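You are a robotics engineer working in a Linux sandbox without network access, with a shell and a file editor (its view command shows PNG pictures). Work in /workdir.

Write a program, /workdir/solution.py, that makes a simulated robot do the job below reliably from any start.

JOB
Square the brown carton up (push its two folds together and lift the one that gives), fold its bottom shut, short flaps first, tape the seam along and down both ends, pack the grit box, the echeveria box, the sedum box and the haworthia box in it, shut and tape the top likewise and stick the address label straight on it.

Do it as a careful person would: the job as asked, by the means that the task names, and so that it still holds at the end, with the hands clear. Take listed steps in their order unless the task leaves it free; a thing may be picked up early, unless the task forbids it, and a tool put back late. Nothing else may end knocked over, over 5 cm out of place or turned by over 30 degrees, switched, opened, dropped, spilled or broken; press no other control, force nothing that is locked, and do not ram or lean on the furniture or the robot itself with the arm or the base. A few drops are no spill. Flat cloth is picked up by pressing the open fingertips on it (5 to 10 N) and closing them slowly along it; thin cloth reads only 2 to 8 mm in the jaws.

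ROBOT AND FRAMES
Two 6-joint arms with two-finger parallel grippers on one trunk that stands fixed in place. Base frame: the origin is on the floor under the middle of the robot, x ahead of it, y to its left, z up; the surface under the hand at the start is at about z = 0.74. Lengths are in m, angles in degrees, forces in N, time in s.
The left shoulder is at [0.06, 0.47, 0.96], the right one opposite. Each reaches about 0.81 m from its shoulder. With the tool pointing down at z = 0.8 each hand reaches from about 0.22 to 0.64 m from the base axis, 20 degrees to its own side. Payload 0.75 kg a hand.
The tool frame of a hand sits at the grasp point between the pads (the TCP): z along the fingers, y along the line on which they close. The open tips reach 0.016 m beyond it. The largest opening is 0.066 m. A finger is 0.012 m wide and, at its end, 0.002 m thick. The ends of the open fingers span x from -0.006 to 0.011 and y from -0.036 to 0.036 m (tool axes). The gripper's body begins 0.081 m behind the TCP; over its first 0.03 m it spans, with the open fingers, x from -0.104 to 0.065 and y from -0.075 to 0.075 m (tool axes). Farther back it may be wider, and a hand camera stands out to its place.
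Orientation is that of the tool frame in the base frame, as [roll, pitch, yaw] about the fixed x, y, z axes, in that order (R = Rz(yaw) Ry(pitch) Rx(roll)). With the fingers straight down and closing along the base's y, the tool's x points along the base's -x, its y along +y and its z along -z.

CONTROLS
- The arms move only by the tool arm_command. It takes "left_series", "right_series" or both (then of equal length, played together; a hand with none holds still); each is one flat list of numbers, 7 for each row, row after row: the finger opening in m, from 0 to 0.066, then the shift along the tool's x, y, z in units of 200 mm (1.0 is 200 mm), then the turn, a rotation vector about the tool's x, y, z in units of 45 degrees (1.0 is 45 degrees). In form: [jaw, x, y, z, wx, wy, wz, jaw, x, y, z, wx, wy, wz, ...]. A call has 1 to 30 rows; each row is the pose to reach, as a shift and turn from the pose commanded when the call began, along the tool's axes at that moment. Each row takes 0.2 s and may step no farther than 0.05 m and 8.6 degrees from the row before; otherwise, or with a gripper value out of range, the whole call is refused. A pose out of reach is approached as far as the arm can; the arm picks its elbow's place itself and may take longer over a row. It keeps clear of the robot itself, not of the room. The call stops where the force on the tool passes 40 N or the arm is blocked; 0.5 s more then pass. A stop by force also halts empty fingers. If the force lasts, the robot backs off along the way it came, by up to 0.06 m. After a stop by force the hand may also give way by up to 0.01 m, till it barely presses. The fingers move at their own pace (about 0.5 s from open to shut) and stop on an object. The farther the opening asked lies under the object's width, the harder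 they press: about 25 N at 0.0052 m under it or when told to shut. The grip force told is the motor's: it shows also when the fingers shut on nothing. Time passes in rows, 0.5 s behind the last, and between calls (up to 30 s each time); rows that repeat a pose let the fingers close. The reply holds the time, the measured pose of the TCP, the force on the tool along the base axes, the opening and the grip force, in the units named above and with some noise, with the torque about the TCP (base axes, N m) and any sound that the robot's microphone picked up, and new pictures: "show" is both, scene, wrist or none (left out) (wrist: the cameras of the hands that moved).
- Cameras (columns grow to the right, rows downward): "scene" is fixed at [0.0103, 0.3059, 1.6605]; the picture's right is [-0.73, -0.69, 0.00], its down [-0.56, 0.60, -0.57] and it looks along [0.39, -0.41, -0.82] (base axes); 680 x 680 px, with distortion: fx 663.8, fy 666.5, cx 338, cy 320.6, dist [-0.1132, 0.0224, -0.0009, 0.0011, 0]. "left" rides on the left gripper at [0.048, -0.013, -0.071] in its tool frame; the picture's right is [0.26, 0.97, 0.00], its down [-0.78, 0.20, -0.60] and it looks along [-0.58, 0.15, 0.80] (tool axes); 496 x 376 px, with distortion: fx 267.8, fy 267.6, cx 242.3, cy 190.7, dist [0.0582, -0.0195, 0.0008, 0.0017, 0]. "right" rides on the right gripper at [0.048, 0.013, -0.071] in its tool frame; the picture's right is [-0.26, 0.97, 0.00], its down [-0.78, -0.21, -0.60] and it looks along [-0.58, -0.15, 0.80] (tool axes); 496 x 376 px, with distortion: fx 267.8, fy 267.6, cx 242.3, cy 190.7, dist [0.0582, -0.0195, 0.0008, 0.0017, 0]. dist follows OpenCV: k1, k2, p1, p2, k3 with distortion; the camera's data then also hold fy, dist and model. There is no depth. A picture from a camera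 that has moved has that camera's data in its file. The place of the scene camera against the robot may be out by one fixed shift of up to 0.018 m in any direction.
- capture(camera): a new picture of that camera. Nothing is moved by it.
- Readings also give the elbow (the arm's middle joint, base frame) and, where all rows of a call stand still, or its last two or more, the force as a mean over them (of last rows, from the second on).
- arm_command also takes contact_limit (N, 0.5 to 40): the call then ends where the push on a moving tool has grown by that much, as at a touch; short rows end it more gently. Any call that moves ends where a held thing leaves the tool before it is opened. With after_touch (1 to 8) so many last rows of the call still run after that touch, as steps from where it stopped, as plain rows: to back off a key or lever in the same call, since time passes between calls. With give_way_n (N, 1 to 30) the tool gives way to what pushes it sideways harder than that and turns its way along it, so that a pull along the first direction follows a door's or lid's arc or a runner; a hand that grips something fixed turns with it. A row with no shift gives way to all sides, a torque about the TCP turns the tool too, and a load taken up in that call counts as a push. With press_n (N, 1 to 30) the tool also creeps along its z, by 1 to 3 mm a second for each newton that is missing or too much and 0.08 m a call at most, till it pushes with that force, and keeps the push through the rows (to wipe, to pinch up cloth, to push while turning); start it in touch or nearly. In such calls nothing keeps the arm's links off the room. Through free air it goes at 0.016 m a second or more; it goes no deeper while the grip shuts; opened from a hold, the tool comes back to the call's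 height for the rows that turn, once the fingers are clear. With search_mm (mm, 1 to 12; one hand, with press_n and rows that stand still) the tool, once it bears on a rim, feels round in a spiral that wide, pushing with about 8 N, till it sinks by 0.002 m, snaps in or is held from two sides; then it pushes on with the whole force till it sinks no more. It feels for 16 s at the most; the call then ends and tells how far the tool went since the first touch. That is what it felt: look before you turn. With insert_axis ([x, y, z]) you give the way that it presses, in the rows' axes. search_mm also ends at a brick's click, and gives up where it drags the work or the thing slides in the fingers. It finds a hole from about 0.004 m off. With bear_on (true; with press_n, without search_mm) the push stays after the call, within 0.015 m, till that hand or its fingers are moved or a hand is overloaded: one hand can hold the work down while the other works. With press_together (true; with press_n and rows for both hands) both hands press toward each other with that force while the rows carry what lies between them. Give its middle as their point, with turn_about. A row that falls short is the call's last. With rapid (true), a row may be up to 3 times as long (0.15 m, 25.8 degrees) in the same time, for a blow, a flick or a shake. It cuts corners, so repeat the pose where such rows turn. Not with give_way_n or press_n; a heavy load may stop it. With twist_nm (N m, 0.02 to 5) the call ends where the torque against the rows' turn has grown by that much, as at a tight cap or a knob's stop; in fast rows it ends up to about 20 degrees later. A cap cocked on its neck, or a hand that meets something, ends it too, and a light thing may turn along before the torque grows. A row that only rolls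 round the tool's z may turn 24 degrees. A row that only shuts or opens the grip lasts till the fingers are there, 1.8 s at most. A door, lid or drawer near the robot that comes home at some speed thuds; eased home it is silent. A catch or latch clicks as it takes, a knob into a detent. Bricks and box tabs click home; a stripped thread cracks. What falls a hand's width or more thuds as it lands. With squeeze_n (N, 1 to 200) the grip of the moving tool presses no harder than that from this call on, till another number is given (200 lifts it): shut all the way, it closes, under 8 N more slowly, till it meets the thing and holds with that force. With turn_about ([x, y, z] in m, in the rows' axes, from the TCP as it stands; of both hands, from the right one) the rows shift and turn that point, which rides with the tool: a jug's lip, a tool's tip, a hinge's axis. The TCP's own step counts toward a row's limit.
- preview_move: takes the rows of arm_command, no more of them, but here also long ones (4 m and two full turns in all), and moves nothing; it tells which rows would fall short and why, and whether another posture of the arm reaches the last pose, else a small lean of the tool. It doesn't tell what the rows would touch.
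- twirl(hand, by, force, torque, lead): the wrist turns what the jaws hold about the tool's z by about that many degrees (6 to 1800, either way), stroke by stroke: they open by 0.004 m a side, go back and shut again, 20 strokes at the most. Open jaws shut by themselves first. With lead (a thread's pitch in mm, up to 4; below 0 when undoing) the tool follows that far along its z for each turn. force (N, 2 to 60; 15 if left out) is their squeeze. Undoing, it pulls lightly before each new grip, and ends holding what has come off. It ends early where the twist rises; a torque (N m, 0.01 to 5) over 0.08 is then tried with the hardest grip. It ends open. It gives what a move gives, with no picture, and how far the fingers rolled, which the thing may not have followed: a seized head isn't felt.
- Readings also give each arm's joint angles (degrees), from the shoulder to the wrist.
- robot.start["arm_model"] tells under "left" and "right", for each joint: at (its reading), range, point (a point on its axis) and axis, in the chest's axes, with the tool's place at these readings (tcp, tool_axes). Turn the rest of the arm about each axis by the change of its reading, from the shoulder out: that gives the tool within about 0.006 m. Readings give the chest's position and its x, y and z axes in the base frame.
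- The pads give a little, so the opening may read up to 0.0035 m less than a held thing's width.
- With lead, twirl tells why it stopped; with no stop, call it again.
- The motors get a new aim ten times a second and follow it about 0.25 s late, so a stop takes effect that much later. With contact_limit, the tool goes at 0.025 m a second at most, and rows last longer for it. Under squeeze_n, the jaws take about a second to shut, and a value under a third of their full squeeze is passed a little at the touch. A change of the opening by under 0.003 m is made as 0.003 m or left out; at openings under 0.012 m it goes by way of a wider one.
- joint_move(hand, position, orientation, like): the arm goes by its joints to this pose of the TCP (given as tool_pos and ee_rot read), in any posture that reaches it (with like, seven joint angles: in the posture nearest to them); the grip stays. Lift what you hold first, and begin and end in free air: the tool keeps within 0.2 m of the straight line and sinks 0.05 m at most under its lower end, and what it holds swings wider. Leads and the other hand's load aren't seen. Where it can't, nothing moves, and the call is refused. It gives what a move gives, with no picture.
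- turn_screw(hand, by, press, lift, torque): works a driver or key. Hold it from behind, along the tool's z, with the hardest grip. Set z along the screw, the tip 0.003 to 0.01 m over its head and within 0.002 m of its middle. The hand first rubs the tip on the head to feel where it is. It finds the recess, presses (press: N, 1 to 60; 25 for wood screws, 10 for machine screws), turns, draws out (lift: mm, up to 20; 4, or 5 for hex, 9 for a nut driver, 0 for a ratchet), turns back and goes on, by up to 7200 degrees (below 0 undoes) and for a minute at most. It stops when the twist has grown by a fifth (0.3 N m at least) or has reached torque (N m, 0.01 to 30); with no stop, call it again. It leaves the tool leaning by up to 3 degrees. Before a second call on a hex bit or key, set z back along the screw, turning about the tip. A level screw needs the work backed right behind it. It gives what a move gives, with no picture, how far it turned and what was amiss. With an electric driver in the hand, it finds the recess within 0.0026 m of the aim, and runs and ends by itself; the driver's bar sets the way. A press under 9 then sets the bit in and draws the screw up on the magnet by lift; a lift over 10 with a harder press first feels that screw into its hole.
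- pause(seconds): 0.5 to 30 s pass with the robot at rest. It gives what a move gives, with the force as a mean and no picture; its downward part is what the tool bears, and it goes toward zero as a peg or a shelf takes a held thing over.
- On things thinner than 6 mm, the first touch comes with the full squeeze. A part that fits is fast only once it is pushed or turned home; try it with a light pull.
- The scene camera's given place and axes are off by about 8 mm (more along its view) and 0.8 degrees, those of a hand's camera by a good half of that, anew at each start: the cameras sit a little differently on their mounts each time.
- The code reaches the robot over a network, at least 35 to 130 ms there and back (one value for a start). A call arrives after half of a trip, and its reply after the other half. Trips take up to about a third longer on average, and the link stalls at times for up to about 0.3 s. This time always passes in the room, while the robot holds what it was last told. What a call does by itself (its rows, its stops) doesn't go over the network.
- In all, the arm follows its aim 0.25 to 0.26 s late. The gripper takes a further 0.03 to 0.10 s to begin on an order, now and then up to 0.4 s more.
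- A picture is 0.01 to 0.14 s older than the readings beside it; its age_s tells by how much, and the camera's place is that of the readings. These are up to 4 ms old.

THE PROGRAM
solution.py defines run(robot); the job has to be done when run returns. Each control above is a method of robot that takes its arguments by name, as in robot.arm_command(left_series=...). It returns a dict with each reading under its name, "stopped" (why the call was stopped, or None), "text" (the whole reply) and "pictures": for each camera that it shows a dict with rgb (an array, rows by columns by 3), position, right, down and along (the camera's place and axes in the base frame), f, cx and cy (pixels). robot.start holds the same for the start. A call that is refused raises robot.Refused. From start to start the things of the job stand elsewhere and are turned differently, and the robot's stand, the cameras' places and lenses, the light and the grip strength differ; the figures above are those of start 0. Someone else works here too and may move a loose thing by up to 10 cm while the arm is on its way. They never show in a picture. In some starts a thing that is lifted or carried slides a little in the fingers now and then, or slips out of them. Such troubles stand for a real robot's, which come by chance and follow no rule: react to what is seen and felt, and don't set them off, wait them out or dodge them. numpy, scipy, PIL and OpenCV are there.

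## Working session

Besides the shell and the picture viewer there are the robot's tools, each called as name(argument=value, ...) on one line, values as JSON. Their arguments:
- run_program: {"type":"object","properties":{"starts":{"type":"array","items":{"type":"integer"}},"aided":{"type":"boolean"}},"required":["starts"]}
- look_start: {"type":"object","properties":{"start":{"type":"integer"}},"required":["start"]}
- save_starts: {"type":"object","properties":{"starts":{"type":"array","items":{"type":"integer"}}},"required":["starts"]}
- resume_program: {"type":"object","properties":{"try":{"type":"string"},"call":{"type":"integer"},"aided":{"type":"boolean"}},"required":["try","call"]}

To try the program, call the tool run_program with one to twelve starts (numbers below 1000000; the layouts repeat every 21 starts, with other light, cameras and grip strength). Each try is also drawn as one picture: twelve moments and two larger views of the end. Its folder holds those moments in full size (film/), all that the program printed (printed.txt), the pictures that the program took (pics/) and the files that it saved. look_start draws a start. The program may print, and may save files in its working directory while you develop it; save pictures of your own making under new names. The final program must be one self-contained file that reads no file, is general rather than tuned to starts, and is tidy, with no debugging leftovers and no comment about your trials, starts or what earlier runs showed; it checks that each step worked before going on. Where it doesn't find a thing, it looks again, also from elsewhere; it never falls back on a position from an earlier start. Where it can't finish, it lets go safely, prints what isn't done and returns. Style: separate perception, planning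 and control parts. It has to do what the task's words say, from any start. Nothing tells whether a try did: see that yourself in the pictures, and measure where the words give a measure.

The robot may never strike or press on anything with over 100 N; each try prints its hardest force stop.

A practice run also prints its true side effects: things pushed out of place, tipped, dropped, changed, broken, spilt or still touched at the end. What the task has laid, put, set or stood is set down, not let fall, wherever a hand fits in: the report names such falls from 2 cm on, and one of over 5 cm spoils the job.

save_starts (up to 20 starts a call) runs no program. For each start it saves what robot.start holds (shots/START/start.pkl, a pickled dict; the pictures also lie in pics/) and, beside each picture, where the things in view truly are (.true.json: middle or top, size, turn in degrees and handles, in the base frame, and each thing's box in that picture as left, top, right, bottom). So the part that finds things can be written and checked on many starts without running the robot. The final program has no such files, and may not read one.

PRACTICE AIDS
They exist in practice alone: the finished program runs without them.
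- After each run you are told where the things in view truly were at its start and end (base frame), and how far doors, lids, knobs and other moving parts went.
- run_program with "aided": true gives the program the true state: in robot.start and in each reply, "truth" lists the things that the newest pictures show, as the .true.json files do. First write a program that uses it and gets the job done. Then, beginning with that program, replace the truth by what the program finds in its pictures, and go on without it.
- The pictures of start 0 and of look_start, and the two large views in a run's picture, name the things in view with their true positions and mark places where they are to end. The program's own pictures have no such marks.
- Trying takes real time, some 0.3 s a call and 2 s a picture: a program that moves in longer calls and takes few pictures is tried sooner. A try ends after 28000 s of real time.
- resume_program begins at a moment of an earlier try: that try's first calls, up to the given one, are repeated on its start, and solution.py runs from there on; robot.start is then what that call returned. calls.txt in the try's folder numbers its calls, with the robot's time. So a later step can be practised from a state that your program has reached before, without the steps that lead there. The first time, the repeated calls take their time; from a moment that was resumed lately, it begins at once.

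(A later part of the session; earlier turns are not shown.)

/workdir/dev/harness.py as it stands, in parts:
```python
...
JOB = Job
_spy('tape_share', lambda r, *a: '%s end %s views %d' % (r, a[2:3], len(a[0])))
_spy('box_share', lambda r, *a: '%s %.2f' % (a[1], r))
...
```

run_program(starts=[2,19,20,5,6,1,4,7], aided=true)

```text
start 2: the program ran to its end; ended at 1286 s after 1012 calls; force stops 0; side effects: none; picture: runs/075_start2/film.png
truly, at the start (base frame, m): grit box middle [0.572, 0.273, 0.756], turned -1.0 degrees; brown carton inside top [0.409, -0.055, 0.818], turned -82.0 degrees; echeveria box middle [0.447, 0.158, 0.76], turned 149.0 degrees; sedum box middle [0.429, 0.274, 0.76], turned 9.0 degrees; haworthia box middle [0.57, 0.145, 0.76], turned -144.0 degrees; address label middle [0.673, 0.179, 0.815], turned -77.0 degrees; brown carton front bottom flap middle [0.366, -0.061, 0.742], turned to 0.0 degrees (shut 90.0, open 0.0); brown carton left bottom flap middle [0.364, -0.026, 0.748], turned to 0.0 degrees (shut 90.0, open 0.0); brown carton back bottom flap middle [0.387, -0.21, 0.751], turned to 0.0 degrees (shut 90.0, open 0.0); brown carton left wall middle [0.446, -0.014, 0.748], turned to 2.0 degrees (shut 90.0, open 0.0); brown carton right bottom flap middle [0.396, -0.244, 0.744], turned to -0.0 degrees (shut 90.0, open 0.0); brown carton back wall middle [0.473, -0.197, 0.751], turned to 178.0 degrees (shut 90.0, open 0.0); brown carton right wall middle [0.478, -0.232, 0.744], turned to 2.0 degrees (shut 90.0, open 0.0); brown carton left top flap middle [0.527, -0.002, 0.748], turned to 0.0 degrees (shut 90.0, open 0.0); brown carton front top flap middle [0.536, -0.036, 0.742], turned to 0.0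 degrees (shut 90.0, open 0.0); brown carton back top flap middle [0.558, -0.184, 0.751], turned to 0.0 degrees (shut 90.0, open 0.0)
truly, at the end (base frame, m): brown carton middle [0.453, -0.123, 0.79], turned -48.0 degrees; address label middle [0.419, -0.148, 0.84], turned -140.0 degrees; brown carton right top flap middle [0.443, -0.226, 0.834], turned to 90.0 degrees (shut 90.0, open 0.0); brown carton back top flap middle [0.363, -0.196, 0.838], turned to 90.2 degrees (shut 90.0, open 0.0); brown carton right wall middle [0.468, -0.256, 0.79], turned to 92.0 degrees (shut 90.0, open 0.0); red tape gun middle [0.563, -0.45, 0.769], turned 10.0 degrees; brown carton back wall middle [0.334, -0.221, 0.79], turned to 88.0 degrees (shut 90.0, open 0.0); brown carton front top flap middle [0.424, -0.149, 0.838], turned to 90.3 degrees (shut 90.0, open 0.0)
truly, parts that move: brown carton front bottom flap turns from 90 (shut) to 0 (open) degrees: 0 at the start, -0.5 to 90.3 on the way, 90 at the end; brown carton left bottom flap turns from 90 (shut) to 0 (open) degrees: 0 at the start, 0 to 137.1 on the way, 89.7 at the end; brown carton back bottom flap turns from 90 (shut) to 0 (open) degrees: 0 at the start, -2.3 to 90.3 on the way, 90 at the end; brown carton left wall turns from 90 (shut) to 0 (open) degrees: 2 at the start, 2 to 135 on the way, 92 at the end; brown carton right bottom flap turns from 90 (shut) to 0 (open) degrees: -0 at the start, -0 to 131.9 on the way, 89.7 at the end; brown carton back wall turns from 90 (shut) to 0 (open) degrees: 178 at the start, 45 to 178 on the way, 88 at the end; brown carton right wall turns from 90 (shut) to 0 (open) degrees: 2 at the start, 2 to 135 on the way, 92 at the end; brown carton left top flap turns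 from 90 (shut) to 0 (open) degrees: 0 at the start, 0 to 124.1 on the way, 90 at the end
1012 ALL DONE
1012 end at call 1012 real 1336 s

start 19: the program ran to its end; ended at 1303 s after 992 calls; force stops 0; side effects: none; picture: runs/075_start19/film.png
truly, at the start (base frame, m): brown carton middle [0.48, -0.155, 0.742], turned -90.0 degrees; grit box middle [0.416, 0.211, 0.756], turned -53.0 degrees; brown carton inside top [0.438, -0.155, 0.818], turned -90.0 degrees; echeveria box middle [0.547, 0.202, 0.76], turned -17.0 degrees; sedum box middle [0.357, 0.067, 0.76], turned -28.0 degrees; haworthia box middle [0.499, 0.05, 0.76], turned 24.0 degrees; address label middle [0.628, 0.07, 0.815], turned -90.0 degrees; brown carton front bottom flap middle [0.394, -0.155, 0.742], turned to 0.0 degrees (shut 90.0, open 0.0); brown carton left bottom flap middle [0.398, -0.12, 0.748], turned to 0.0 degrees (shut 90.0, open 0.0); brown carton back bottom flap middle [0.394, -0.305, 0.751], turned to 0.0 degrees (shut 90.0, open 0.0); brown carton left wall middle [0.48, -0.12, 0.748], turned to 2.0 degrees (shut 90.0, open 0.0); brown carton back wall middle [0.48, -0.305, 0.751], turned to 178.0 degrees (shut 90.0, open 0.0); brown carton right bottom flap middle [0.397, -0.34, 0.744], turned to -0.0 degrees (shut 90.0, open 0.0); brown carton right wall middle [0.48, -0.34, 0.744], turned to 2.0 degrees (shut 90.0, open 0.0); brown carton left top flap middle [0.562, -0.12, 0.748], turned to 0.0 degrees (shut 90.0, open 0.0); brown carton front top flap middle [0.566, -0.155, 0.742], turned to 0.0 degrees (shut 90.0, open 0.0)
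truly, at the end (base frame, m): brown carton middle [0.468, -0.109, 0.79], turned -46.0 degrees; address label middle [0.437, -0.136, 0.84], turned -136.0 degrees; red tape gun middle [0.53, -0.566, 0.769], turned 11.0 degrees; brown carton right top flap middle [0.464, -0.213, 0.834], turned to 90.0 degrees (shut 90.0, open 0.0); brown carton back top flap middle [0.382, -0.186, 0.838], turned to 90.2 degrees (shut 90.0, open 0.0); brown carton back wall middle [0.354, -0.212, 0.79], turned to 87.9 degrees (shut 90.0, open 0.0); brown carton right wall middle [0.489, -0.241, 0.79], turned to 92.1 degrees (shut 90.0, open 0.0)
truly, parts that move: brown carton front bottom flap turns from 90 (shut) to 0 (open) degrees: 0 at the start, -2.5 to 90.3 on the way, 90 at the end; brown carton left bottom flap turns from 90 (shut) to 0 (open) degrees: 0 at the start, 0 to 133.1 on the way, 89.7 at the end; brown carton back bottom flap turns from 90 (shut) to 0 (open) degrees: 0 at the start, -2.5 to 90.3 on the way, 90 at the end; brown carton left wall turns from 90 (shut) to 0 (open) degrees: 2 at the start, 2 to 135 on the way, 92.1 at the end; brown carton back wall turns from 90 (shut) to 0 (open) degrees: 178 at the start, 45 to 178 on the way, 87.9 at the end; brown carton right bottom flap turns from 90 (shut) to 0 (open) degrees: -0 at the start, -0.1 to 130.9 on the way, 89.7 at the end; brown carton right wall turns from 90 (shut) to 0 (open) degrees: 2 at the start, 2 to 135 on the way, 92.1 at the end; brown carton left top flap turns from 90 (shut) to 0 (open) degrees: 0 at the start, 0 to 116.4 on the way, 90 at the end
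992 ALL DONE
992 end at call 992 real 1347 s

start 20: the program ran to its end; ended at 1334 s after 1029 calls; force stops 0; side effects: none; picture: runs/075_start20/film.png
truly, at the start (base frame, m): brown carton middle [0.466, -0.144, 0.742], turned -99.0 degrees; grit box middle [0.532, 0.084, 0.756], turned -17.0 degrees; brown carton inside top [0.425, -0.137, 0.818], turned -99.0 degrees; echeveria box middle [0.348, 0.098, 0.76], turned -79.0 degrees; sedum box middle [0.541, 0.26, 0.76], turned -112.0 degrees; haworthia box middle [0.361, 0.239, 0.76], turned 69.0 degrees; address label middle [0.628, 0.12, 0.815], turned -90.0 degrees; brown carton left bottom flap middle [0.391, -0.096, 0.748], turned to 0.0 degrees (shut 90.0, open 0.0); brown carton front bottom flap middle [0.381, -0.13, 0.742], turned to 0.0 degrees (shut 90.0, open 0.0); brown carton back bottom flap middle [0.357, -0.278, 0.751], turned to 0.0 degrees (shut 90.0, open 0.0); brown carton left wall middle [0.472, -0.109, 0.748], turned to 2.0 degrees (shut 90.0, open 0.0); brown carton right bottom flap middle [0.355, -0.313, 0.744], turned to -0.0 degrees (shut 90.0, open 0.0); brown carton back wall middle [0.442, -0.292, 0.751], turned to 178.0 degrees (shut 90.0, open 0.0); brown carton right wall middle [0.437, -0.326, 0.744], turned to 2.0 degrees (shut 90.0, open 0.0); brown carton left top flap middle [0.553, -0.122, 0.748], turned to 0.0 degrees (shut 90.0, open 0.0); brown carton front top flap middle [0.552, -0.157, 0.742], turned to 0.0 degrees (shut 90.0, open 0.0)
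truly, at the end (base frame, m): brown carton middle [0.454, -0.1, 0.79], turned -46.0 degrees; address label middle [0.419, -0.126, 0.84], turned -136.0 degrees; red tape gun middle [0.532, -0.509, 0.769], turned 12.0 degrees; brown carton right top flap middle [0.45, -0.204, 0.834], turned to 90.0 degrees (shut 90.0, open 0.0); brown carton back top flap middle [0.368, -0.176, 0.838], turned to 90.2 degrees (shut 90.0, open 0.0); brown carton back wall middle [0.34, -0.203, 0.79], turned to 87.9 degrees (shut 90.0, open 0.0); brown carton right wall middle [0.475, -0.232, 0.79], turned to 92.1 degrees (shut 90.0, open 0.0)
truly, parts that move: brown carton left bottom flap turns from 90 (shut) to 0 (open) degrees: 0 at the start, 0 to 134.1 on the way, 89.7 at the end; brown carton front bottom flap turns from 90 (shut) to 0 (open) degrees: 0 at the start, -2.2 to 90.3 on the way, 90 at the end; brown carton back bottom flap turns from 90 (shut) to 0 (open) degrees: 0 at the start, -2.3 to 90.3 on the way, 90 at the end; brown carton left wall turns from 90 (shut) to 0 (open) degrees: 2 at the start, 2 to 135 on the way, 92.1 at the end; brown carton right bottom flap turns from 90 (shut) to 0 (open) degrees: -0 at the start, -0 to 131 on the way, 89.7 at the end; brown carton back wall turns from 90 (shut) to 0 (open) degrees: 178 at the start, 45 to 178 on the way, 87.9 at the end; brown carton right wall turns from 90 (shut) to 0 (open) degrees: 2 at the start, 2 to 135 on the way, 92.1 at the end; brown carton left top flap turns from 90 (shut) to 0 (open) degrees: 0 at the start, 0 to 122.5 on the way, 90 at the end
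1029 ALL DONE
1029 end at call 1029 real 1377 s

start 5: the program ran to its end; ended at 1284 s after 1018 calls; force stops 0; side effects: none; picture: runs/075_start5/film.png
truly, at the start (base frame, m): grit box middle [0.529, 0.253, 0.756], turned 47.0 degrees; brown carton inside top [0.438, -0.105, 0.818], turned -90.0 degrees; echeveria box middle [0.355, 0.061, 0.76], turned -24.0 degrees; sedum box middle [0.396, 0.205, 0.76], turned 85.0 degrees; haworthia box middle [0.532, 0.089, 0.76], turned 101.0 degrees; address label middle [0.628, 0.12, 0.815], turned -90.0 degrees; brown carton left bottom flap middle [0.398, -0.07, 0.748], turned to 0.0 degrees (shut 90.0, open 0.0); brown carton front bottom flap middle [0.394, -0.105, 0.742], turned to 0.0 degrees (shut 90.0, open 0.0); label feeder middle [0.661, 0.12, 0.777], turned -90.0 degrees; brown carton left wall middle [0.48, -0.07, 0.748], turned to 2.0 degrees (shut 90.0, open 0.0); brown carton back bottom flap middle [0.394, -0.255, 0.751], turned to 0.0 degrees (shut 90.0, open 0.0); brown carton right bottom flap middle [0.397, -0.29, 0.744], turned to -0.0 degrees (shut 90.0, open 0.0); brown carton back wall middle [0.48, -0.255, 0.751], turned to 178.0 degrees (shut 90.0, open 0.0); brown carton left top flap middle [0.562, -0.07, 0.748], turned to 0.0 degrees (shut 90.0, open 0.0); brown carton front top flap middle [0.566, -0.105, 0.742], turned to 0.0 degrees (shut 90.0, open 0.0); brown carton right wall middle [0.48, -0.29, 0.744], turned to 2.0 degrees (shut 90.0, open 0.0)
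truly, at the end (base frame, m): brown carton middle [0.471, -0.101, 0.79], turned -47.0 degrees; address label middle [0.435, -0.127, 0.84], turned -137.0 degrees; red tape gun middle [0.534, -0.512, 0.769], turned 11.0 degrees; brown carton right top flap middle [0.466, -0.204, 0.834], turned to 89.9 degrees (shut 90.0, open 0.0); brown carton back top flap middle [0.384, -0.176, 0.838], turned to 90.2 degrees (shut 90.0, open 0.0); brown carton back wall middle [0.356, -0.202, 0.79], turned to 87.9 degrees (shut 90.0, open 0.0); brown carton right wall middle [0.491, -0.233, 0.79], turned to 92.1 degrees (shut 90.0, open 0.0)
truly, parts that move: brown carton left bottom flap turns from 90 (shut) to 0 (open) degrees: 0 at the start, 0 to 133.5 on the way, 89.7 at the end; brown carton front bottom flap turns from 90 (shut) to 0 (open) degrees: 0 at the start, -1.1 to 90.3 on the way, 90 at the end; brown carton left wall turns from 90 (shut) to 0 (open) degrees: 2 at the start, 2 to 135 on the way, 92.1 at the end; brown carton back bottom flap turns from 90 (shut) to 0 (open) degrees: 0 at the start, -3.2 to 90.3 on the way, 90 at the end; brown carton right bottom flap turns from 90 (shut) to 0 (open) degrees: -0 at the start, -0 to 130.4 on the way, 89.7 at the end; brown carton back wall turns from 90 (shut) to 0 (open) degrees: 178 at the start, 45 to 178 on the way, 87.9 at the end; brown carton left top flap turns from 90 (shut) to 0 (open) degrees: 0 at the start, 0 to 123.2 on the way, 89.9 at the end; brown carton front top flap turns from 90 (shut) to 0 (open) degrees: 0 at the start, -53 to 90.2 on the way, 90.2 at the end
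770 Could not fold the short top flaps: a short flap still stands up.
1018 ALL DONE
1018 end at call 1018 real 1380 s

start 6: the program ran to its end; ended at 1238 s after 973 calls; force stops 0; side effects: none; picture: runs/075_start6/film.png
truly, at the start (base frame, m): grit box middle [0.582, 0.19, 0.756], turned -86.0 degrees; brown carton inside top [0.444, -0.128, 0.818], turned -104.0 degrees; echeveria box middle [0.369, 0.156, 0.76], turned -20.0 degrees; sedum box middle [0.471, 0.264, 0.76], turned 117.0 degrees; haworthia box middle [0.503, 0.052, 0.76], turned 179.0 degrees; address label middle [0.662, 0.095, 0.815], turned -79.0 degrees; brown carton left bottom flap middle [0.414, -0.085, 0.748], turned to 0.0 degrees (shut 90.0, open 0.0); brown carton front bottom flap middle [0.401, -0.118, 0.742], turned to 0.0 degrees (shut 90.0, open 0.0); brown carton back bottom flap middle [0.365, -0.263, 0.751], turned to 0.0 degrees (shut 90.0, open 0.0); brown carton left wall middle [0.494, -0.104, 0.748], turned to 2.0 degrees (shut 90.0, open 0.0); brown carton right bottom flap middle [0.361, -0.298, 0.744], turned to -0.0 degrees (shut 90.0, open 0.0); brown carton back wall middle [0.449, -0.284, 0.751], turned to 178.0 degrees (shut 90.0, open 0.0); brown carton right wall middle [0.441, -0.318, 0.744], turned to 2.0 degrees (shut 90.0, open 0.0); brown carton left top flap middle [0.574, -0.124, 0.748], turned to 0.0 degrees (shut 90.0, open 0.0); brown carton front top flap middle [0.569, -0.159, 0.742], turned to 0.0 degrees (shut 90.0, open 0.0)
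truly, at the end (base frame, m): brown carton middle [0.449, -0.109, 0.79], turned -49.0 degrees; address label middle [0.417, -0.135, 0.84], turned -139.0 degrees; brown carton right top flap middle [0.439, -0.213, 0.834], turned to 90.0 degrees (shut 90.0, open 0.0); red tape gun middle [0.551, -0.523, 0.769], turned 2.0 degrees; brown carton back top flap middle [0.359, -0.181, 0.838], turned to 90.2 degrees (shut 90.0, open 0.0); brown carton right wall middle [0.463, -0.242, 0.79], turned to 92.0 degrees (shut 90.0, open 0.0); brown carton back wall middle [0.33, -0.206, 0.79], turned to 88.0 degrees (shut 90.0, open 0.0); brown carton front top flap middle [0.421, -0.135, 0.838], turned to 90.3 degrees (shut 90.0, open 0.0)
truly, parts that move: brown carton left bottom flap turns from 90 (shut) to 0 (open) degrees: 0 at the start, 0 to 132 on the way, 89.7 at the end; brown carton front bottom flap turns from 90 (shut) to 0 (open) degrees: 0 at the start, -2.8 to 90.3 on the way, 90 at the end; brown carton back bottom flap turns from 90 (shut) to 0 (open) degrees: 0 at the start, -3.5 to 90.3 on the way, 90 at the end; brown carton left wall turns from 90 (shut) to 0 (open) degrees: 2 at the start, 2 to 135 on the way, 92 at the end; brown carton right bottom flap turns from 90 (shut) to 0 (open) degrees: -0 at the start, -0 to 133.6 on the way, 89.7 at the end; brown carton back wall turns from 90 (shut) to 0 (open) degrees: 178 at the start, 45 to 178 on the way, 88 at the end; brown carton right wall turns from 90 (shut) to 0 (open) degrees: 2 at the start, 2 to 135 on the way, 92 at the end; brown carton left top flap turns from 90 (shut) to 0 (open) degrees: 0 at the start, 0 to 116.3 on the way, 90 at the end
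973 ALL DONE
973 end at call 973 real 1298 s

start 1: the program ran to its end; ended at 1833 s after 1394 calls; force stops 0; side effects: none; picture: runs/075_start1/film.png
truly, at the start (base frame, m): brown carton middle [0.404, -0.047, 0.742], turned -82.0 degrees; grit box middle [0.575, 0.207, 0.756], turned -11.0 degrees; brown carton inside top [0.362, -0.053, 0.818], turned -82.0 degrees; echeveria box middle [0.364, 0.138, 0.76], turned 8.0 degrees; sedum box middle [0.445, 0.259, 0.76], turned -9.0 degrees; haworthia box middle [0.516, 0.12, 0.76], turned -7.0 degrees; address label middle [0.642, 0.065, 0.815], turned -70.0 degrees; brown carton front bottom flap middle [0.319, -0.059, 0.742], turned to 0.0 degrees (shut 90.0, open 0.0); brown carton left bottom flap middle [0.317, -0.024, 0.748], turned to 0.0 degrees (shut 90.0, open 0.0); brown carton left wall middle [0.399, -0.012, 0.748], turned to 2.0 degrees (shut 90.0, open 0.0); brown carton back bottom flap middle [0.34, -0.207, 0.751], turned to 0.0 degrees (shut 90.0, open 0.0); brown carton back wall middle [0.425, -0.195, 0.751], turned to 178.0 degrees (shut 90.0, open 0.0); brown carton right bottom flap middle [0.349, -0.242, 0.744], turned to -0.0 degrees (shut 90.0, open 0.0); brown carton right wall middle [0.43, -0.23, 0.744], turned to 2.0 degrees (shut 90.0, open 0.0); brown carton left top flap middle [0.481, 0.0, 0.748], turned to 0.0 degrees (shut 90.0, open 0.0); brown carton front top flap middle [0.489, -0.034, 0.742], turned to 0.0 degrees (shut 90.0, open 0.0)
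truly, at the end (base frame, m): brown carton middle [0.453, -0.106, 0.79], turned -47.0 degrees; address label middle [0.642, 0.065, 0.815], turned -70.0 degrees; brown carton right top flap middle [0.449, -0.214, 0.834], turned to 90.0 degrees (shut 90.0, open 0.0); brown carton back top flap middle [0.372, -0.188, 0.838], turned to 90.3 degrees (shut 90.0, open 0.0); brown carton back wall middle [0.344, -0.214, 0.79], turned to 91.4 degrees (shut 90.0, open 0.0); brown carton right wall middle [0.475, -0.241, 0.79], turned to 88.6 degrees (shut 90.0, open 0.0); red tape gun middle [0.604, -0.508, 0.769], turned 2.0 degrees
truly, parts that move: brown carton front bottom flap turns from 90 (shut) to 0 (open) degrees: 0 at the start, -1.2 to 90.3 on the way, 90 at the end; brown carton left bottom flap turns from 90 (shut) to 0 (open) degrees: 0 at the start, 0 to 129.2 on the way, 89.7 at the end; brown carton left wall turns from 90 (shut) to 0 (open) degrees: 2 at the start, 2 to 135 on the way, 88.6 at the end; brown carton back bottom flap turns from 90 (shut) to 0 (open) degrees: 0 at the start, -2.3 to 90.3 on the way, 90 at the end; brown carton back wall turns from 90 (shut) to 0 (open) degrees: 178 at the start, 45 to 178 on the way, 91.4 at the end; brown carton right bottom flap turns from 90 (shut) to 0 (open) degrees: -0 at the start, -0 to 123.8 on the way, 89.7 at the end; brown carton right wall turns from 90 (shut) to 0 (open) degrees: 2 at the start, 2 to 135 on the way, 88.6 at the end; brown carton left top flap turns from 90 (shut) to 0 (open) degrees: 0 at the start, 0 to 115.7 on the way, 90 at the end
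482 Could not shut and tape the bottom: the tape does not run down the left end.
1124 Could not shut and tape the top: the tape does not run down the left end.
1246 Could not shut and tape the top: the tape does not run down the left end.
1389 Could not shut and tape the top: the tape does not run down the left end.
1394 GAVE UP at step 13
1394 end at call 1394 real 1986 s

start 4: the program ran to its end; ended at 762 s after 603 calls; force stops 0; side effects: none; picture: runs/075_start4/film.png
truly, at the start (base frame, m): grit box middle [0.435, 0.209, 0.756], turned -75.0 degrees; brown carton inside top [0.468, -0.146, 0.818], turned -107.0 degrees; echeveria box middle [0.396, 0.076, 0.76], turned -23.0 degrees; sedum box middle [0.498, 0.057, 0.76], turned 88.0 degrees; haworthia box middle [0.548, 0.278, 0.76], turned 41.0 degrees; address label middle [0.611, 0.143, 0.815], turned -92.0 degrees; brown carton front bottom flap middle [0.425, -0.133, 0.742], turned to 0.0 degrees (shut 90.0, open 0.0); brown carton left bottom flap middle [0.439, -0.101, 0.748], turned to 0.0 degrees (shut 90.0, open 0.0); brown carton back bottom flap middle [0.382, -0.277, 0.751], turned to 0.0 degrees (shut 90.0, open 0.0); brown carton right bottom flap middle [0.376, -0.311, 0.744], turned to -0.0 degrees (shut 90.0, open 0.0); brown carton left wall middle [0.518, -0.124, 0.748], turned to 2.0 degrees (shut 90.0, open 0.0); brown carton back wall middle [0.465, -0.301, 0.751], turned to 178.0 degrees (shut 90.0, open 0.0); brown carton right wall middle [0.455, -0.335, 0.744], turned to 2.0 degrees (shut 90.0, open 0.0); brown carton left top flap middle [0.597, -0.148, 0.748], turned to 0.0 degrees (shut 90.0, open 0.0); brown carton front top flap middle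 [0.591, -0.183, 0.742], turned to 0.0 degrees (shut 90.0, open 0.0); brown carton back top flap middle [0.548, -0.326, 0.751], turned to 0.0 degrees (shut 90.0, open 0.0)
truly, at the end (base frame, m): brown carton middle [0.561, -0.348, 0.155], turned 133.0 degrees; grit box middle [0.435, 0.209, 0.756], turned -75.0 degrees; echeveria box middle [0.387, 0.32, 0.76], turned -30.0 degrees; sedum box middle [0.498, 0.057, 0.76], turned 88.0 degrees; haworthia box middle [0.548, 0.278, 0.76], turned 41.0 degrees; address label middle [0.611, 0.143, 0.815], turned -92.0 degrees; red tape gun middle [0.559, -0.527, 0.769], turned -2.0 degrees
truly, parts that move: brown carton front bottom flap turns from 90 (shut) to 0 (open) degrees: 0 at the start, -0.6 to 90.3 on the way, 19.4 at the end; brown carton left bottom flap turns from 90 (shut) to 0 (open) degrees: 0 at the start, 0 to 132.2 on the way, 82.3 at the end; brown carton back bottom flap turns from 90 (shut) to 0 (open) degrees: 0 at the start, 0 to 90 on the way, 22.9 at the end; brown carton right bottom flap turns from 90 (shut) to 0 (open) degrees: -0 at the start, -0.1 to 124 on the way, 83.4 at the end; brown carton left wall turns from 90 (shut) to 0 (open) degrees: 2 at the start, 2 to 135 on the way, 89.7 at the end; brown carton back wall turns from 90 (shut) to 0 (open) degrees: 178 at the start, 45 to 178 on the way, 90.3 at the end; brown carton right wall turns from 90 (shut) to 0 (open) degrees: 2 at the start, 2 to 135 on the way, 89.7 at the end; brown carton left top flap turns from 90 (shut) to 0 (open) degrees: 0 at the start, 0 to 0 on the way, 0 at the end
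428 Could not shut and tape the bottom: a move was stopped: stopped in row 11 (right hand): the held thing left the tool; the commanded pose is now the measured one.
434 While backing out, the tape gun has left the hand.
570 Could not shut and tape the bottom: the carton cannot be found.
601 Could not shut and tape the bottom: the carton cannot be found.
603 GAVE UP at step 4
603 end at call 603 real 827 s

start 7: the program ran to its end; ended at 1273 s after 1007 calls; force stops 0; side effects: none; picture: runs/075_start7/film.png
truly, at the start (base frame, m): brown carton middle [0.496, -0.142, 0.742], turned -78.0 degrees; grit box middle [0.356, 0.29, 0.756], turned -163.0 degrees; brown carton inside top [0.455, -0.151, 0.818], turned -78.0 degrees; echeveria box middle [0.535, 0.042, 0.76], turned -109.0 degrees; sedum box middle [0.389, 0.097, 0.76], turned -68.0 degrees; haworthia box middle [0.464, 0.235, 0.76], turned 21.0 degrees; address label middle [0.627, 0.104, 0.815], turned -83.0 degrees; brown carton left bottom flap middle [0.408, -0.125, 0.748], turned to 0.0 degrees (shut 90.0, open 0.0); brown carton front bottom flap middle [0.411, -0.16, 0.742], turned to 0.0 degrees (shut 90.0, open 0.0); brown carton left wall middle [0.488, -0.107, 0.748], turned to 2.0 degrees (shut 90.0, open 0.0); label feeder middle [0.659, 0.108, 0.777], turned -83.0 degrees; brown carton left top flap middle [0.569, -0.09, 0.748], turned to 0.0 degrees (shut 90.0, open 0.0); brown carton back bottom flap middle [0.444, -0.307, 0.751], turned to 0.0 degrees (shut 90.0, open 0.0); brown carton front top flap middle [0.58, -0.123, 0.742], turned to 0.0 degrees (shut 90.0, open 0.0)
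truly, at the end (base frame, m): brown carton middle [0.46, -0.12, 0.79], turned -48.0 degrees; address label middle [0.627, 0.104, 0.815], turned -83.0 degrees; brown carton right top flap middle [0.452, -0.222, 0.834], turned to 90.0 degrees (shut 90.0, open 0.0); brown carton back top flap middle [0.371, -0.193, 0.838], turned to 90.3 degrees (shut 90.0, open 0.0); red tape gun middle [0.555, -0.475, 0.769], turned 10.0 degrees; brown carton back wall middle [0.343, -0.218, 0.79], turned to 87.7 degrees (shut 90.0, open 0.0); brown carton right wall middle [0.477, -0.252, 0.79], turned to 92.3 degrees (shut 90.0, open 0.0); brown carton front top flap middle [0.432, -0.145, 0.838], turned to 90.3 degrees (shut 90.0, open 0.0)
truly, parts that move: brown carton left bottom flap turns from 90 (shut) to 0 (open) degrees: 0 at the start, 0 to 135.7 on the way, 89.7 at the end; brown carton front bottom flap turns from 90 (shut) to 0 (open) degrees: 0 at the start, -2.5 to 90.3 on the way, 90 at the end; brown carton left wall turns from 90 (shut) to 0 (open) degrees: 2 at the start, 2 to 135 on the way, 92.3 at the end; brown carton left top flap turns from 90 (shut) to 0 (open) degrees: 0 at the start, 0 to 121.8 on the way, 90 at the end; brown carton back bottom flap turns from 90 (shut) to 0 (open) degrees: 0 at the start, -2.6 to 90.3 on the way, 90 at the end; brown carton front top flap turns from 90 (shut) to 0 (open) degrees: 0 at the start, -39.8 to 90.3 on the way, 90.3 at the end; brown carton right bottom flap turns from 90 (shut) to 0 (open) degrees: -0 at the start, -0 to 130.6 on the way, 89.7 at the end; brown carton back wall turns from 90 (shut) to 0 (open) degrees: 178 at the start, 45 to 178 on the way, 87.7 at the end
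928 Could not shut and tape the top: the tape does not run down the left end.
963 Could not shut and tape the top: the flaps do not lie flat.
1000 Could not shut and tape the top: the flaps do not lie flat.
1007 GAVE UP at step 13
1007 end at call 1007 real 1325 s
```

```bash
cd /workdir && ./lg 075_start4 385 603 | grep -v "see \|label" | cut -c1-170 | head -90
```

```text
386 far_flap L e[0 0 1] F[-2 4 6] w2 | [412 -160 864] -50 b64 f-1 l87 lw=88 r89
391 near_flap R e[0 1 -1] F[1 -1 3] w0 | [412 -160 864] -50 b65 f-1 l87 lw=88 r89
393 near_flap L e[1 -1 -1] F[2 1 3] w2 R e[-6 10 0] F[-2 5 7] w0 | [418 -164 864] -50 b66 f87 l89 lw=92 r90
395 near_flap L e[0 -1 0] F[3 -6 1] w2 | [419 -164 864] -49 b44 f88 l90 lw=92 r90
406 long L e[6 4 -2] F[1 0 16] w66 | [420 -169 864] -49 b88 f90 l90 lw=92 r90
408 long R e[0 0 -1] F[0 1 -3] w0 | [419 -170 864] -49 b88 f90 l90 lw=92 r90
415 carton [414 -173] -50.1 skew 3 flaps [90 90 90 90.] sure 2.00 | [418 -170 864] -50 b90 f90 l90 lw=92 r90
424 take_gun R e[-1 1 1] F[-3 1 3] w45 | [418 -170 864] -50 b90 f90 l90 lw=92 r90
426 take_gun R e[0 0 1] F[-2 1 2] w22 | [417 -170 864] -49 b90 f90 l90 lw=92 r90
427 MOVED red tape gun [0.549, -0.522, 0.769] -2.0 -> [0.553, -0.545, 0.769] 2.0 tilt 0 since 426 hand 0.08
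427 ODD arm_command {'stopped': 'stopped in row 11 (right hand): the held thing left the tool; the commanded pose is now the measured one'}
428 take_gun R e[0 0 0] F[0 0 -1] w0 | [419 -170 864] -49 b80 f84 l89 lw=92 r90
428 !! Could not shut and tape the bottom: a move was stopped: stopped in row 11 (right hand): the held thing left the tool; the commanded pose is now
430 retrace R e[11 -3 15] F[-4 2 4] w0 | [419 -170 864] -49 b78 f83 l89 lw=92 r90
432 retrace L e[3 4 35] F[0 0 -4] w66 | [421 -168 864] -49 b53 f53 l88 lw=92 r88
434 !! While backing out, the tape gun has left the hand.
451 carton [416 -170] -50.8 skew 3 flaps [90 54 89 52.] sure 2.00 | [421 -168 864] -49 b53 f53 l88 lw=92 r88
459 long L e[7 5 -1] F[1 3 16] w66 | [406 -186 864] -43 b65 f76 l89 lw=90 r89
465 carton [402 -187] -44.4 skew 2 flaps [90 64 90 76.] sure 1.88 | [406 -186 864] -43 b65 f76 l89 lw=90 r89
474 take_gun R e[-2 0 0] F[-3 1 2] w45 | [406 -186 864] -43 b65 f76 l89 lw=90 r89
476 take_gun R e[-1 0 0] F[-3 1 4] w22 | [406 -186 864] -43 b65 f76 l89 lw=90 r89
477 MOVED red tape gun [0.553, -0.545, 0.769] 2.0 -> [0.576, -0.554, 0.861] 2.0 tilt 4 since 476 hand 0.10
478 take_gun R e[-1 -1 -3] F[3 -2 -8] w22 | [406 -186 864] -43 b65 f76 l89 lw=90 r89
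479 MOVED red tape gun [0.576, -0.554, 0.861] 2.0 -> [0.577, -0.298, 1.068] 89.0 tilt 88 since 478 hand 0.32
480 MOVED red tape gun [0.577, -0.298, 1.068] 89.0 -> [0.559, -0.325, 1.099] 26.0 tilt 94 since 479 hand 0.09
481 glide R e[-2 -1 0] F[-5 -1 -7] w22 | [406 -186 864] -43 b65 f76 l89 lw=90 r89
484 held_gun [105 37 162] was [114 34 149] sure 3.74 true [98 33 165] True
485 MOVED red tape gun [0.559, -0.324, 1.099] 26.0 -> [0.616, -0.389, 0.929] 136.0 tilt 90 since 484 hand 0.17
486 roll R e[-2 1 3] F[-10 2 -5] w22 true [156 -4 -47] est [156 -2 -45] tool [99 33 165]
487 MOVED red tape gun [0.616, -0.389, 0.929] 136.0 -> [0.594, -0.365, 0.931] 136.0 tilt 90 since 486 hand 0.05
488 roll R e[-1 1 3] F[-8 -2 -5] w23 true [127 -1 -50] est [116 -1 -32] tool [100 13 168]
489 MOVED red tape gun [0.594, -0.365, 0.931] 136.0 -> [0.562, -0.331, 1.049] 135.0 tilt 90 since 488 hand 0.18
489 ODD arm_command {'heard': 'rip, rip'}
490 MOVED red tape gun [0.562, -0.331, 1.049] 135.0 -> [0.491, -0.273, 1.072] -48.0 tilt 89 since 489 hand 0.14
491 roll R e[4 -7 -6] F[6 -1 -3] w22 true [121 -7 11] est [109 -7 9] tool [101 23 167]
493 roll_and_feel R e[5 -7 -3] F[5 0 2] w22 true [120 -4 8] est [110 -5 6] tool [102 24 167]
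495 roll_and_feel R e[4 -6 0] F[6 0 4] w22 true [120 -4 7] est [109 -3 6] tool [104 24 167]
496 MOVED red tape gun [0.492, -0.272, 1.068] -48.0 -> [0.478, -0.267, 1.07] -53.0 tilt 85 since 495 hand 0.07
497 roll R e[20 -28 1] F[9 -8 1] w31 true [119 2 9] est [69 -8 7] tool [107 -11 168]
498 MOVED red tape gun [0.478, -0.267, 1.07] -53.0 -> [0.437, -0.223, 1.057] -93.0 tilt 86 since 497 hand 0.09
498 ODD arm_command {'heard': 'snap'}
499 roll_tape L e[-8 8 -39] F[1 -2 3] w2 true [158 98 2] est [6 -2 6] tool [114 34 161]
500 MOVED red tape gun [0.437, -0.223, 1.057] -93.0 -> [0.328, -0.121, 1.044] -55.0 tilt 85 since 499 hand 0.20
501 MOVED red tape gun [0.328, -0.121, 1.044] -55.0 -> [0.266, -0.048, 1.024] -47.0 tilt 90 since 500 hand 0.16
502 roll R e[12 -7 5] F[0 0 -2] w22 true [82 45 9] est [-97 -1 6] tool [109 30 170]
503 MOVED red tape gun [0.266, -0.048, 1.024] -47.0 -> [0.279, -0.059, 1.018] -48.0 tilt 89 since 502 hand 0.05
504 roll_and_feel R e[16 -6 -2] F[-1 8 -5] w22 true [96 57 4] est [-79 -1 2] tool [110 30 169]
506 roll_and_feel R e[15 -7 -3] F[0 8 -5] w22 true [100 59 3] est [-74 -2 0] tool [110 30 169]
507 MOVED red tape gun [0.282, -0.063, 1.017] -48.0 -> [0.285, -0.06, 1.005] -46.0 tilt 91 since 506 hand 0.06
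508 roll R e[16 -5 20] F[0 0 10] w22 true [103 75 8] est [-67 7 -10] tool [110 13 172]
509 MOVED red tape gun [0.285, -0.06, 1.005] -46.0 -> [0.292, -0.067, 0.995] -47.0 tilt 91 since 508 hand 0.05
510 roll R e[21 -8 14] F[0 2 4] w22 true [108 73 -9] est [-59 6 -19] tool [110 22 170]
511 MOVED red tape gun [0.292, -0.067, 0.995] -47.0 -> [0.328, -0.108, 1.003] -47.0 tilt 89 since 510 hand 0.04
512 roll R e[12 -7 1] F[2 7 -3] w22 true [102 60 -50] est [-71 1 -48] tool [109 27 171]
513 MOVED red tape gun [0.328, -0.108, 1.003] -47.0 -> [0.349, -0.129, 1.005] -47.0 tilt 89 since 512 hand 0.05
514 roll R e[14 -9 4] F[1 5 -1] w22 true [106 63 -54] est [-64 2 -50] tool [110 28 170]
515 MOVED red tape gun [0.35, -0.13, 1.005] -47.0 -> [0.406, -0.186, 1.132] -49.0 tilt 89 since 514 hand 0.13
516 roll R e[2 1 -2] F[4 5 1] w22 true [129 93 72] est [-26 2 78] tool [109 31 168]
518 roll_tape L e[-2 0 -8] F[-1 -1 -5] w2 true [117 76 72] est [-25 2 79] tool [109 31 169]
519 MOVED red tape gun [0.406, -0.186, 1.132] -49.0 -> [0.555, -0.333, 1.098] -72.0 tilt 89 since 518 hand 0.19
520 glide R e[-1 0 1] F[-6 -1 -8] w22 | [316 -55 877] -91 b23 f17 l82 lw=90 r84
521 MOVED red tape gun [0.555, -0.333, 1.098] -72.0 -> [0.566, -0.253, 1.098] 93.0 tilt 90 since 520 hand 0.04
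522 MOVED red tape gun [0.566, -0.253, 1.098] 93.0 -> [0.581, -0.529, 0.868] -1.0 tilt 4 since 521 hand 0.26
523 glide R e[-1 -2 1] F[1 0 -1] w22 | [318 -56 881] -91 b23 f18 l82 lw=90 r84
524 MOVED red tape gun [0.581, -0.529, 0.868] -1.0 -> [0.559, -0.523, 0.778] -1.0 tilt 4 since 523 hand 0.13
525 put_gun_back R e[1 -1 5] F[-3 0 2] w22 | [318 -56 881] -91 b23 f19 l82 lw=90 r84
527 lower R e[1 -1 4] F[-4 1 2] w22 | [318 -56 882] -91 b23 f19 l82 lw=90 r84
529 lower R e[1 -1 4] F[-3 0 2] w22 | [318 -56 882] -91 b23 f19 l82 lw=90 r84
531 lower R e[2 -1 5] F[-4 2 3] w22 | [318 -56 882] -91 b23 f19 l82 lw=90 r83
533 lower R e[2 -1 5] F[-4 1 2] w22 | [318 -56 882] -91 b23 f19 l82 lw=90 r83
538 ODD arm_command {'heard': 'thud, thud'}
550 carton [-114 263] -94.4 skew 3 flaps [90 90 90 90.] sure 0.00 | [318 -56 883] -91 b23? f19? l82? lw=90? r83?
558 carton [258 338] -92.4 skew 3 flaps [90 90 90 90.] sure 0.00 | [318 -56 883] -91 b23? f19? l82? lw=90? r83?
570 carton [-18 -502] -34.4 skew 3 flaps [90 90 90 90.] sure 0.00 | [318 -56 883] -91 b23? f19? l82? lw=90? r83?
570 !! Could not shut and tape the bottom: the carton cannot be found.
581 carton [-138 317] -247.4 skew 3 flaps [90 90 90 90.] sure 0.00 | [318 -56 883] -91 b23? f19? l82? lw=90? r83?
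589 carton [252 341] -92.4 skew 3 flaps [90 90 90 90.] sure 0.00 | [318 -56 883] -91 b23? f19? l82? lw=90? r83?
601 carton [-18 -502] -34.4 skew 3 flaps [90 90 90 90.] sure 0.00 | [318 -56 883] -91 b23? f19? l82? lw=90? r83?
601 !! Could not shut and tape the bottom: the carton cannot be found.
603 !! GAVE UP at step 4
603 !! end at call 603 real 827 s
```

```bash
cd /workdir && for s in 1 7 2 19 20 5 6; do echo "## $s"; grep "tape_share\|!!" runs/075_start$s/log.txt | sed -E 's/ +/ /g; s/ [0-9.]+s$//; s/(0\.[0-9]{2})[0-9]+/\1/; s/tape_share //; s/ views [0-9]//' | cut -c1-80 | tr '\n' ';'; echo; done
```

```text
## 1
482 1.0 end (0,);482 0.0 end (-1,);482 !! Could not shut and tape the bottom: the tape does not run down the left e;507 1.0 end (0,);507 0.0 end (-1,);605 1.0 end (0,);605 1.0 end (-1,);605 1.0 end (1,);674 0.75 end (-1,);1124 1.0 end (0,);1124 0.0 end (-1,);1124 !! Could not shut and tape the top: the tape does not run down the left end;1150 1.0 end (0,);1150 0.0 end (-1,);1246 1.0 end (0,);1246 0.25 end (-1,);1246 !! Could not shut and tape the top: the tape does not run down the left end;1272 1.0 end (0,);1272 0.25 end (-1,);1389 1.0 end (0,);1389 0.25 end (-1,);1389 !! Could not shut and tape the top: the tape does not run down the left end;1394 !! GAVE UP at step 13;1394 !! end at call 1394 real 1986 s;
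## 7
436 1.0 end (0,);436 1.0 end (-1,);436 1.0 end (1,);476 1.0 end (-1,);928 1.0 end (0,);928 0.5 end (-1,);928 !! Could not shut and tape the top: the tape does not run down the left end.;953 1.0 end (0,);953 0.5 end (-1,);963 !! Could not shut and tape the top: the flaps do not lie flat.;990 1.0 end (0,);990 0.5 end (-1,);1000 !! Could not shut and tape the top: the flaps do not lie flat.;1007 !! GAVE UP at step 13;1007 !! end at call 1007 real 1325 s;
## 2
444 1.0 end (0,);444 1.0 end (-1,);444 1.0 end (1,);513 1.0 end (-1,);957 1.0 end (0,);957 1.0 end (-1,);957 1.0 end (1,);1012 !! ALL DONE;1012 !! end at call 1012 real 1336 s;
## 19
469 1.0 end (0,);469 1.0 end (-1,);469 1.0 end (1,);509 1.0 end (-1,);937 1.0 end (0,);937 1.0 end (-1,);937 1.0 end (1,);992 !! ALL DONE;992 !! end at call 992 real 1347 s;
## 20
496 1.0 end (0,);496 1.0 end (-1,);496 1.0 end (1,);536 1.0 end (-1,);974 1.0 end (0,);974 1.0 end (-1,);974 1.0 end (1,);1029 !! ALL DONE;1029 !! end at call 1029 real 1377 s;
## 5
443 1.0 end (0,);443 1.0 end (-1,);443 1.0 end (1,);483 1.0 end (-1,);770 !! Could not fold the short top flaps: a short flap still stands up.;964 1.0 end (0,);964 1.0 end (-1,);964 1.0 end (1,);1018 !! ALL DONE;1018 !! end at call 1018 real 1380 s;
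## 6
441 1.0 end (0,);441 1.0 end (-1,);441 1.0 end (1,);481 1.0 end (-1,);919 1.0 end (0,);919 1.0 end (-1,);919 1.0 end (1,);973 !! ALL DONE;973 !! end at call 973 real 1298 s;
```

```bash
cd /workdir && cat tmp/unfold.py; ./py tmp/unfold.py 075_start1:482 075_start1:605 075_start1:1124 075_start1:1246 075_start1:1389 075_start7:436 075_start7:928 075_start2:957 075_start19:937
```

```text
"""unfold.py RUN n... : the left end wall, the top and the right end wall as each picture shows them (2 px/mm)"""
from vw import *
import sys
ims = []
for arg in sys.argv[1:]:
    run, n = arg.split(':'); v = {v.meta['n']: v for v in views(run)}[int(n)]
    DEV.truth = v.meta['truth']; c, K = tube(); R = rz(wrap(heading(K[:, 0]) + 48, 180) - 48); top = c + 0.05 * UP
    s = np.arange(-0.215, 0.215, 0.0005); y = np.arange(0.05, -0.05, -0.0005); E = 0.1118
    P = np.stack(np.broadcast_arrays(np.clip(s, -E, E)[None], y[:, None], -np.maximum(np.abs(s) - E, 0)[None]), -1) @ R.T + top
    im = np.uint8(np.nan_to_num(v.sample(np.float32(v.rgb), P)))
    for d in range(0, 101, 10):
        for sg in (-1, 1): x = int((sg * (E + d / 1000) + 0.215) * 2000); cv2.line(im, (x, 0), (x, 22 if d % 50 else 44), (255, 255, 255), 1)
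    cv2.putText(im, arg, (400, 14), 0, 0.45, (255, 255, 0), 1); ims.append(im)
sheet(ims, 1)
```

View /workdir/tmp/m.png

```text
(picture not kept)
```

```bash
cd /workdir && for s in 1 7 2 19 20 5 6; do echo "## $s"; grep " roll\|'heard'\|find_held" runs/075_start$s/log.txt | sed -E "s/ +/ /g; s/ODD arm_command \{'heard': '//; s/'\}//; s/ roller//; s/ tool.*//; s/ w2.//; s/ was.*sure/ /" | awk '/roll_tape L.*F\[.* (1[0-9]|2[0-9])\]/{on=1;next} /roll_tape L/{on=0;print ""} on{printf "%s; ", $0}' | sed -E 's/ R e\[[^]]*\]//g; s/roll_and_feel/feel/g; s/ F\[[^]]*\]//g; s/ true//g; s/[0-9]+ (rip|snap)/\1/g; s/[0-9]+ roll//g' | cut -c1-330; done
```

```text
## 1
rip, rip, rip, rip; rip, rip;  [-97 7 14] est [-89 1 17]; 433 feel [-76 6 14] est [-69 2 16]; 435 feel [-73 7 15] est [-68 2 16]; rip, rip;  [-50 11 15] est [-55 4 -6];  [-43 18 14] est [-61 18 -1];  [-36 26 14] est [-57 26 2]; rip, snap;  [-30 1 86] est [-21 0 90]; 
rip, rip, rip, rip; rip, rip, rip;  [-121 2 7] est [-112 0 14]; 556 feel [-121 2 8] est [-112 0 13];  [-121 0 7] est [-113 9 -6]; rip;  [-127 -2 -34] est [-98 -1 -30];  [-129 1 -45] est [-100 2 -44]; snap;  [-136 3 -46] est [-104 2 -46];  [-77 -3 90] est [-47 -1 88]; 
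rip, rip, rip, rip, rip; rip, rip;  [-88 -2 15] est [-87 2 17]; 1075 feel [-67 -5 16] est [-66 1 15]; 1077 feel [-65 -3 15] est [-64 0 15]; rip;  [-41 0 15] est [-51 2 -8]; rip;  [-32 15 15] est [-57 21 -3];  [-25 23 14] est [-51 29 2]; rip, snap;  [-24 0 86] est [-19 1 87]; 
rip, rip, rip, rip; rip, rip, rip;  [-89 -9 15] est [-90 -1 13]; 1199 feel [-68 -9 14] est [-69 -2 12]; rip, rip;  [-48 -6 14] est [-58 2 -10]; rip;  [-35 7 15] est [-65 21 -6];  [-27 17 14] est [-60 29 -2]; rip, snap;  [-26 -21 84] est [-24 1 84]; 
rip, rip, rip, rip, rip; rip, rip, rip;  [-87 -6 15] est [-91 -1 11]; 1342 feel [-67 -6 14] est [-70 -1 11]; rip;  [-43 -4 16] est [-57 3 -9]; rip;  [-33 9 15] est [-66 22 -6];  [-26 19 14] est [-62 30 -1]; rip, snap;  [-23 -18 87] est [-25 0 87]; 
## 7
rip, rip, rip, rip; rip, rip, rip;  [-125 0 -3] est [-115 0 11]; 391 feel [-126 0 -4] est [-116 -1 11]; rip;  [-126 2 -45] est [-112 0 -29]; snap;  [-132 3 -49] est [-112 3 -41];  [-67 1 87] est [-52 0 90]; 
rip, rip, rip, rip; rip, rip, rip;  [-89 5 15] est [-91 3 19]; 880 feel [-68 4 14] est [-70 3 18]; 882 feel [-65 5 16] est [-69 2 18]; rip, rip;  [-45 6 14] est [-58 6 -3];  [-35 17 16] est [-64 20 -1]; rip;  [-28 22 15] est [-63 28 3]; rip, snap;  [-28 -9 91] est [-26 1 93]; 
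## 2
rip, rip, rip, rip; rip, rip, rip;  [-125 3 2] est [-116 1 16]; rip; 396 feel [-121 4 7] est [-112 1 22]; 398 feel [-120 5 8] est [-113 2 21];  [-122 1 6] est [-114 6 -3];  [-122 2 5] est [-108 6 -1]; rip, snap;  [-131 2 -41] est [-102 3 -39];  [-76 -1 94] est [-48 1 93]; 
rip, rip, rip, rip; rip, rip;  [-126 2 -7] est [-115 0 11]; 913 feel [-126 1 -7] est [-115 0 11]; rip, snap, rip;  [-125 3 -48] est [-113 0 -31]; snap;  [-131 3 -51] est [-111 2 -39];  [-63 8 84] est [-51 2 89]; 
## 19
rip, rip, rip, rip, rip; rip, rip;  [-126 7 -7] est [-113 -1 10]; rip;  [-127 5 -49] est [-111 0 -30]; snap;  [-132 7 -52] est [-109 2 -41];  [-65 10 85] est [-45 0 89]; 
rip, rip, rip, rip, rip; rip, rip;  [-125 4 -8] est [-116 1 10]; 892 feel [-124 5 -7] est [-115 1 10]; rip, snap, rip;  [-125 0 -47] est [-113 0 -30]; snap;  [-130 3 -51] est [-111 2 -39];  [-65 14 85] est [-50 2 89]; 
## 20
rip, rip, rip, rip; rip, rip, rip;  [-126 -3 -8] est [-114 -1 9]; 451 feel [-127 -2 -7] est [-113 -1 11]; rip;  [-126 -1 -46] est [-111 0 -29]; snap;  [-132 0 -50] est [-111 2 -40];  [-60 2 85] est [-50 2 88]; 
rip, rip, rip; rip, rip;  [-127 7 -6] est [-118 1 14]; 930 feel [-126 7 -5] est [-118 0 14]; rip, snap, rip;  [-128 -3 -50] est [-115 0 -26]; snap;  [-134 2 -49] est [-113 3 -35];  [-56 0 86] est [-52 -2 93]; 
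## 5
rip, rip, rip, rip; rip, rip;  [-125 1 -3] est [-115 -2 13]; 398 feel [-125 -1 -3] est [-115 -1 13]; rip;  [-125 3 -43] est [-113 -1 -27]; snap;  [-132 6 -50] est [-112 2 -38];  [-70 3 86] est [-52 1 91]; 
rip, rip, rip, rip; rip, rip, rip;  [-125 -2 -10] est [-116 0 9]; 919 feel [-126 -2 -10] est [-117 0 10]; rip, snap, rip;  [-126 -3 -50] est [-114 -1 -31]; snap;  [-132 2 -51] est [-112 3 -38];  [-64 6 83] est [-53 2 89]; 
## 6
rip, rip, rip, rip; rip, rip;  [-127 0 -5] est [-114 0 13]; 396 feel [-127 0 -4] est [-114 0 13]; rip;  [-127 1 -45] est [-112 0 -28]; snap;  [-130 2 -48] est [-110 2 -38];  [-63 0 87] est [-49 1 91]; 
rip, rip, rip, rip, rip; rip, rip, rip;  [-124 4 -6] est [-114 0 10]; 875 feel [-124 2 -5] est [-115 0 11]; rip, snap, rip;  [-126 1 -48] est [-112 0 -30]; snap;  [-130 6 -51] est [-110 4 -40];  [-62 2 85] est [-50 0 89]; 
```

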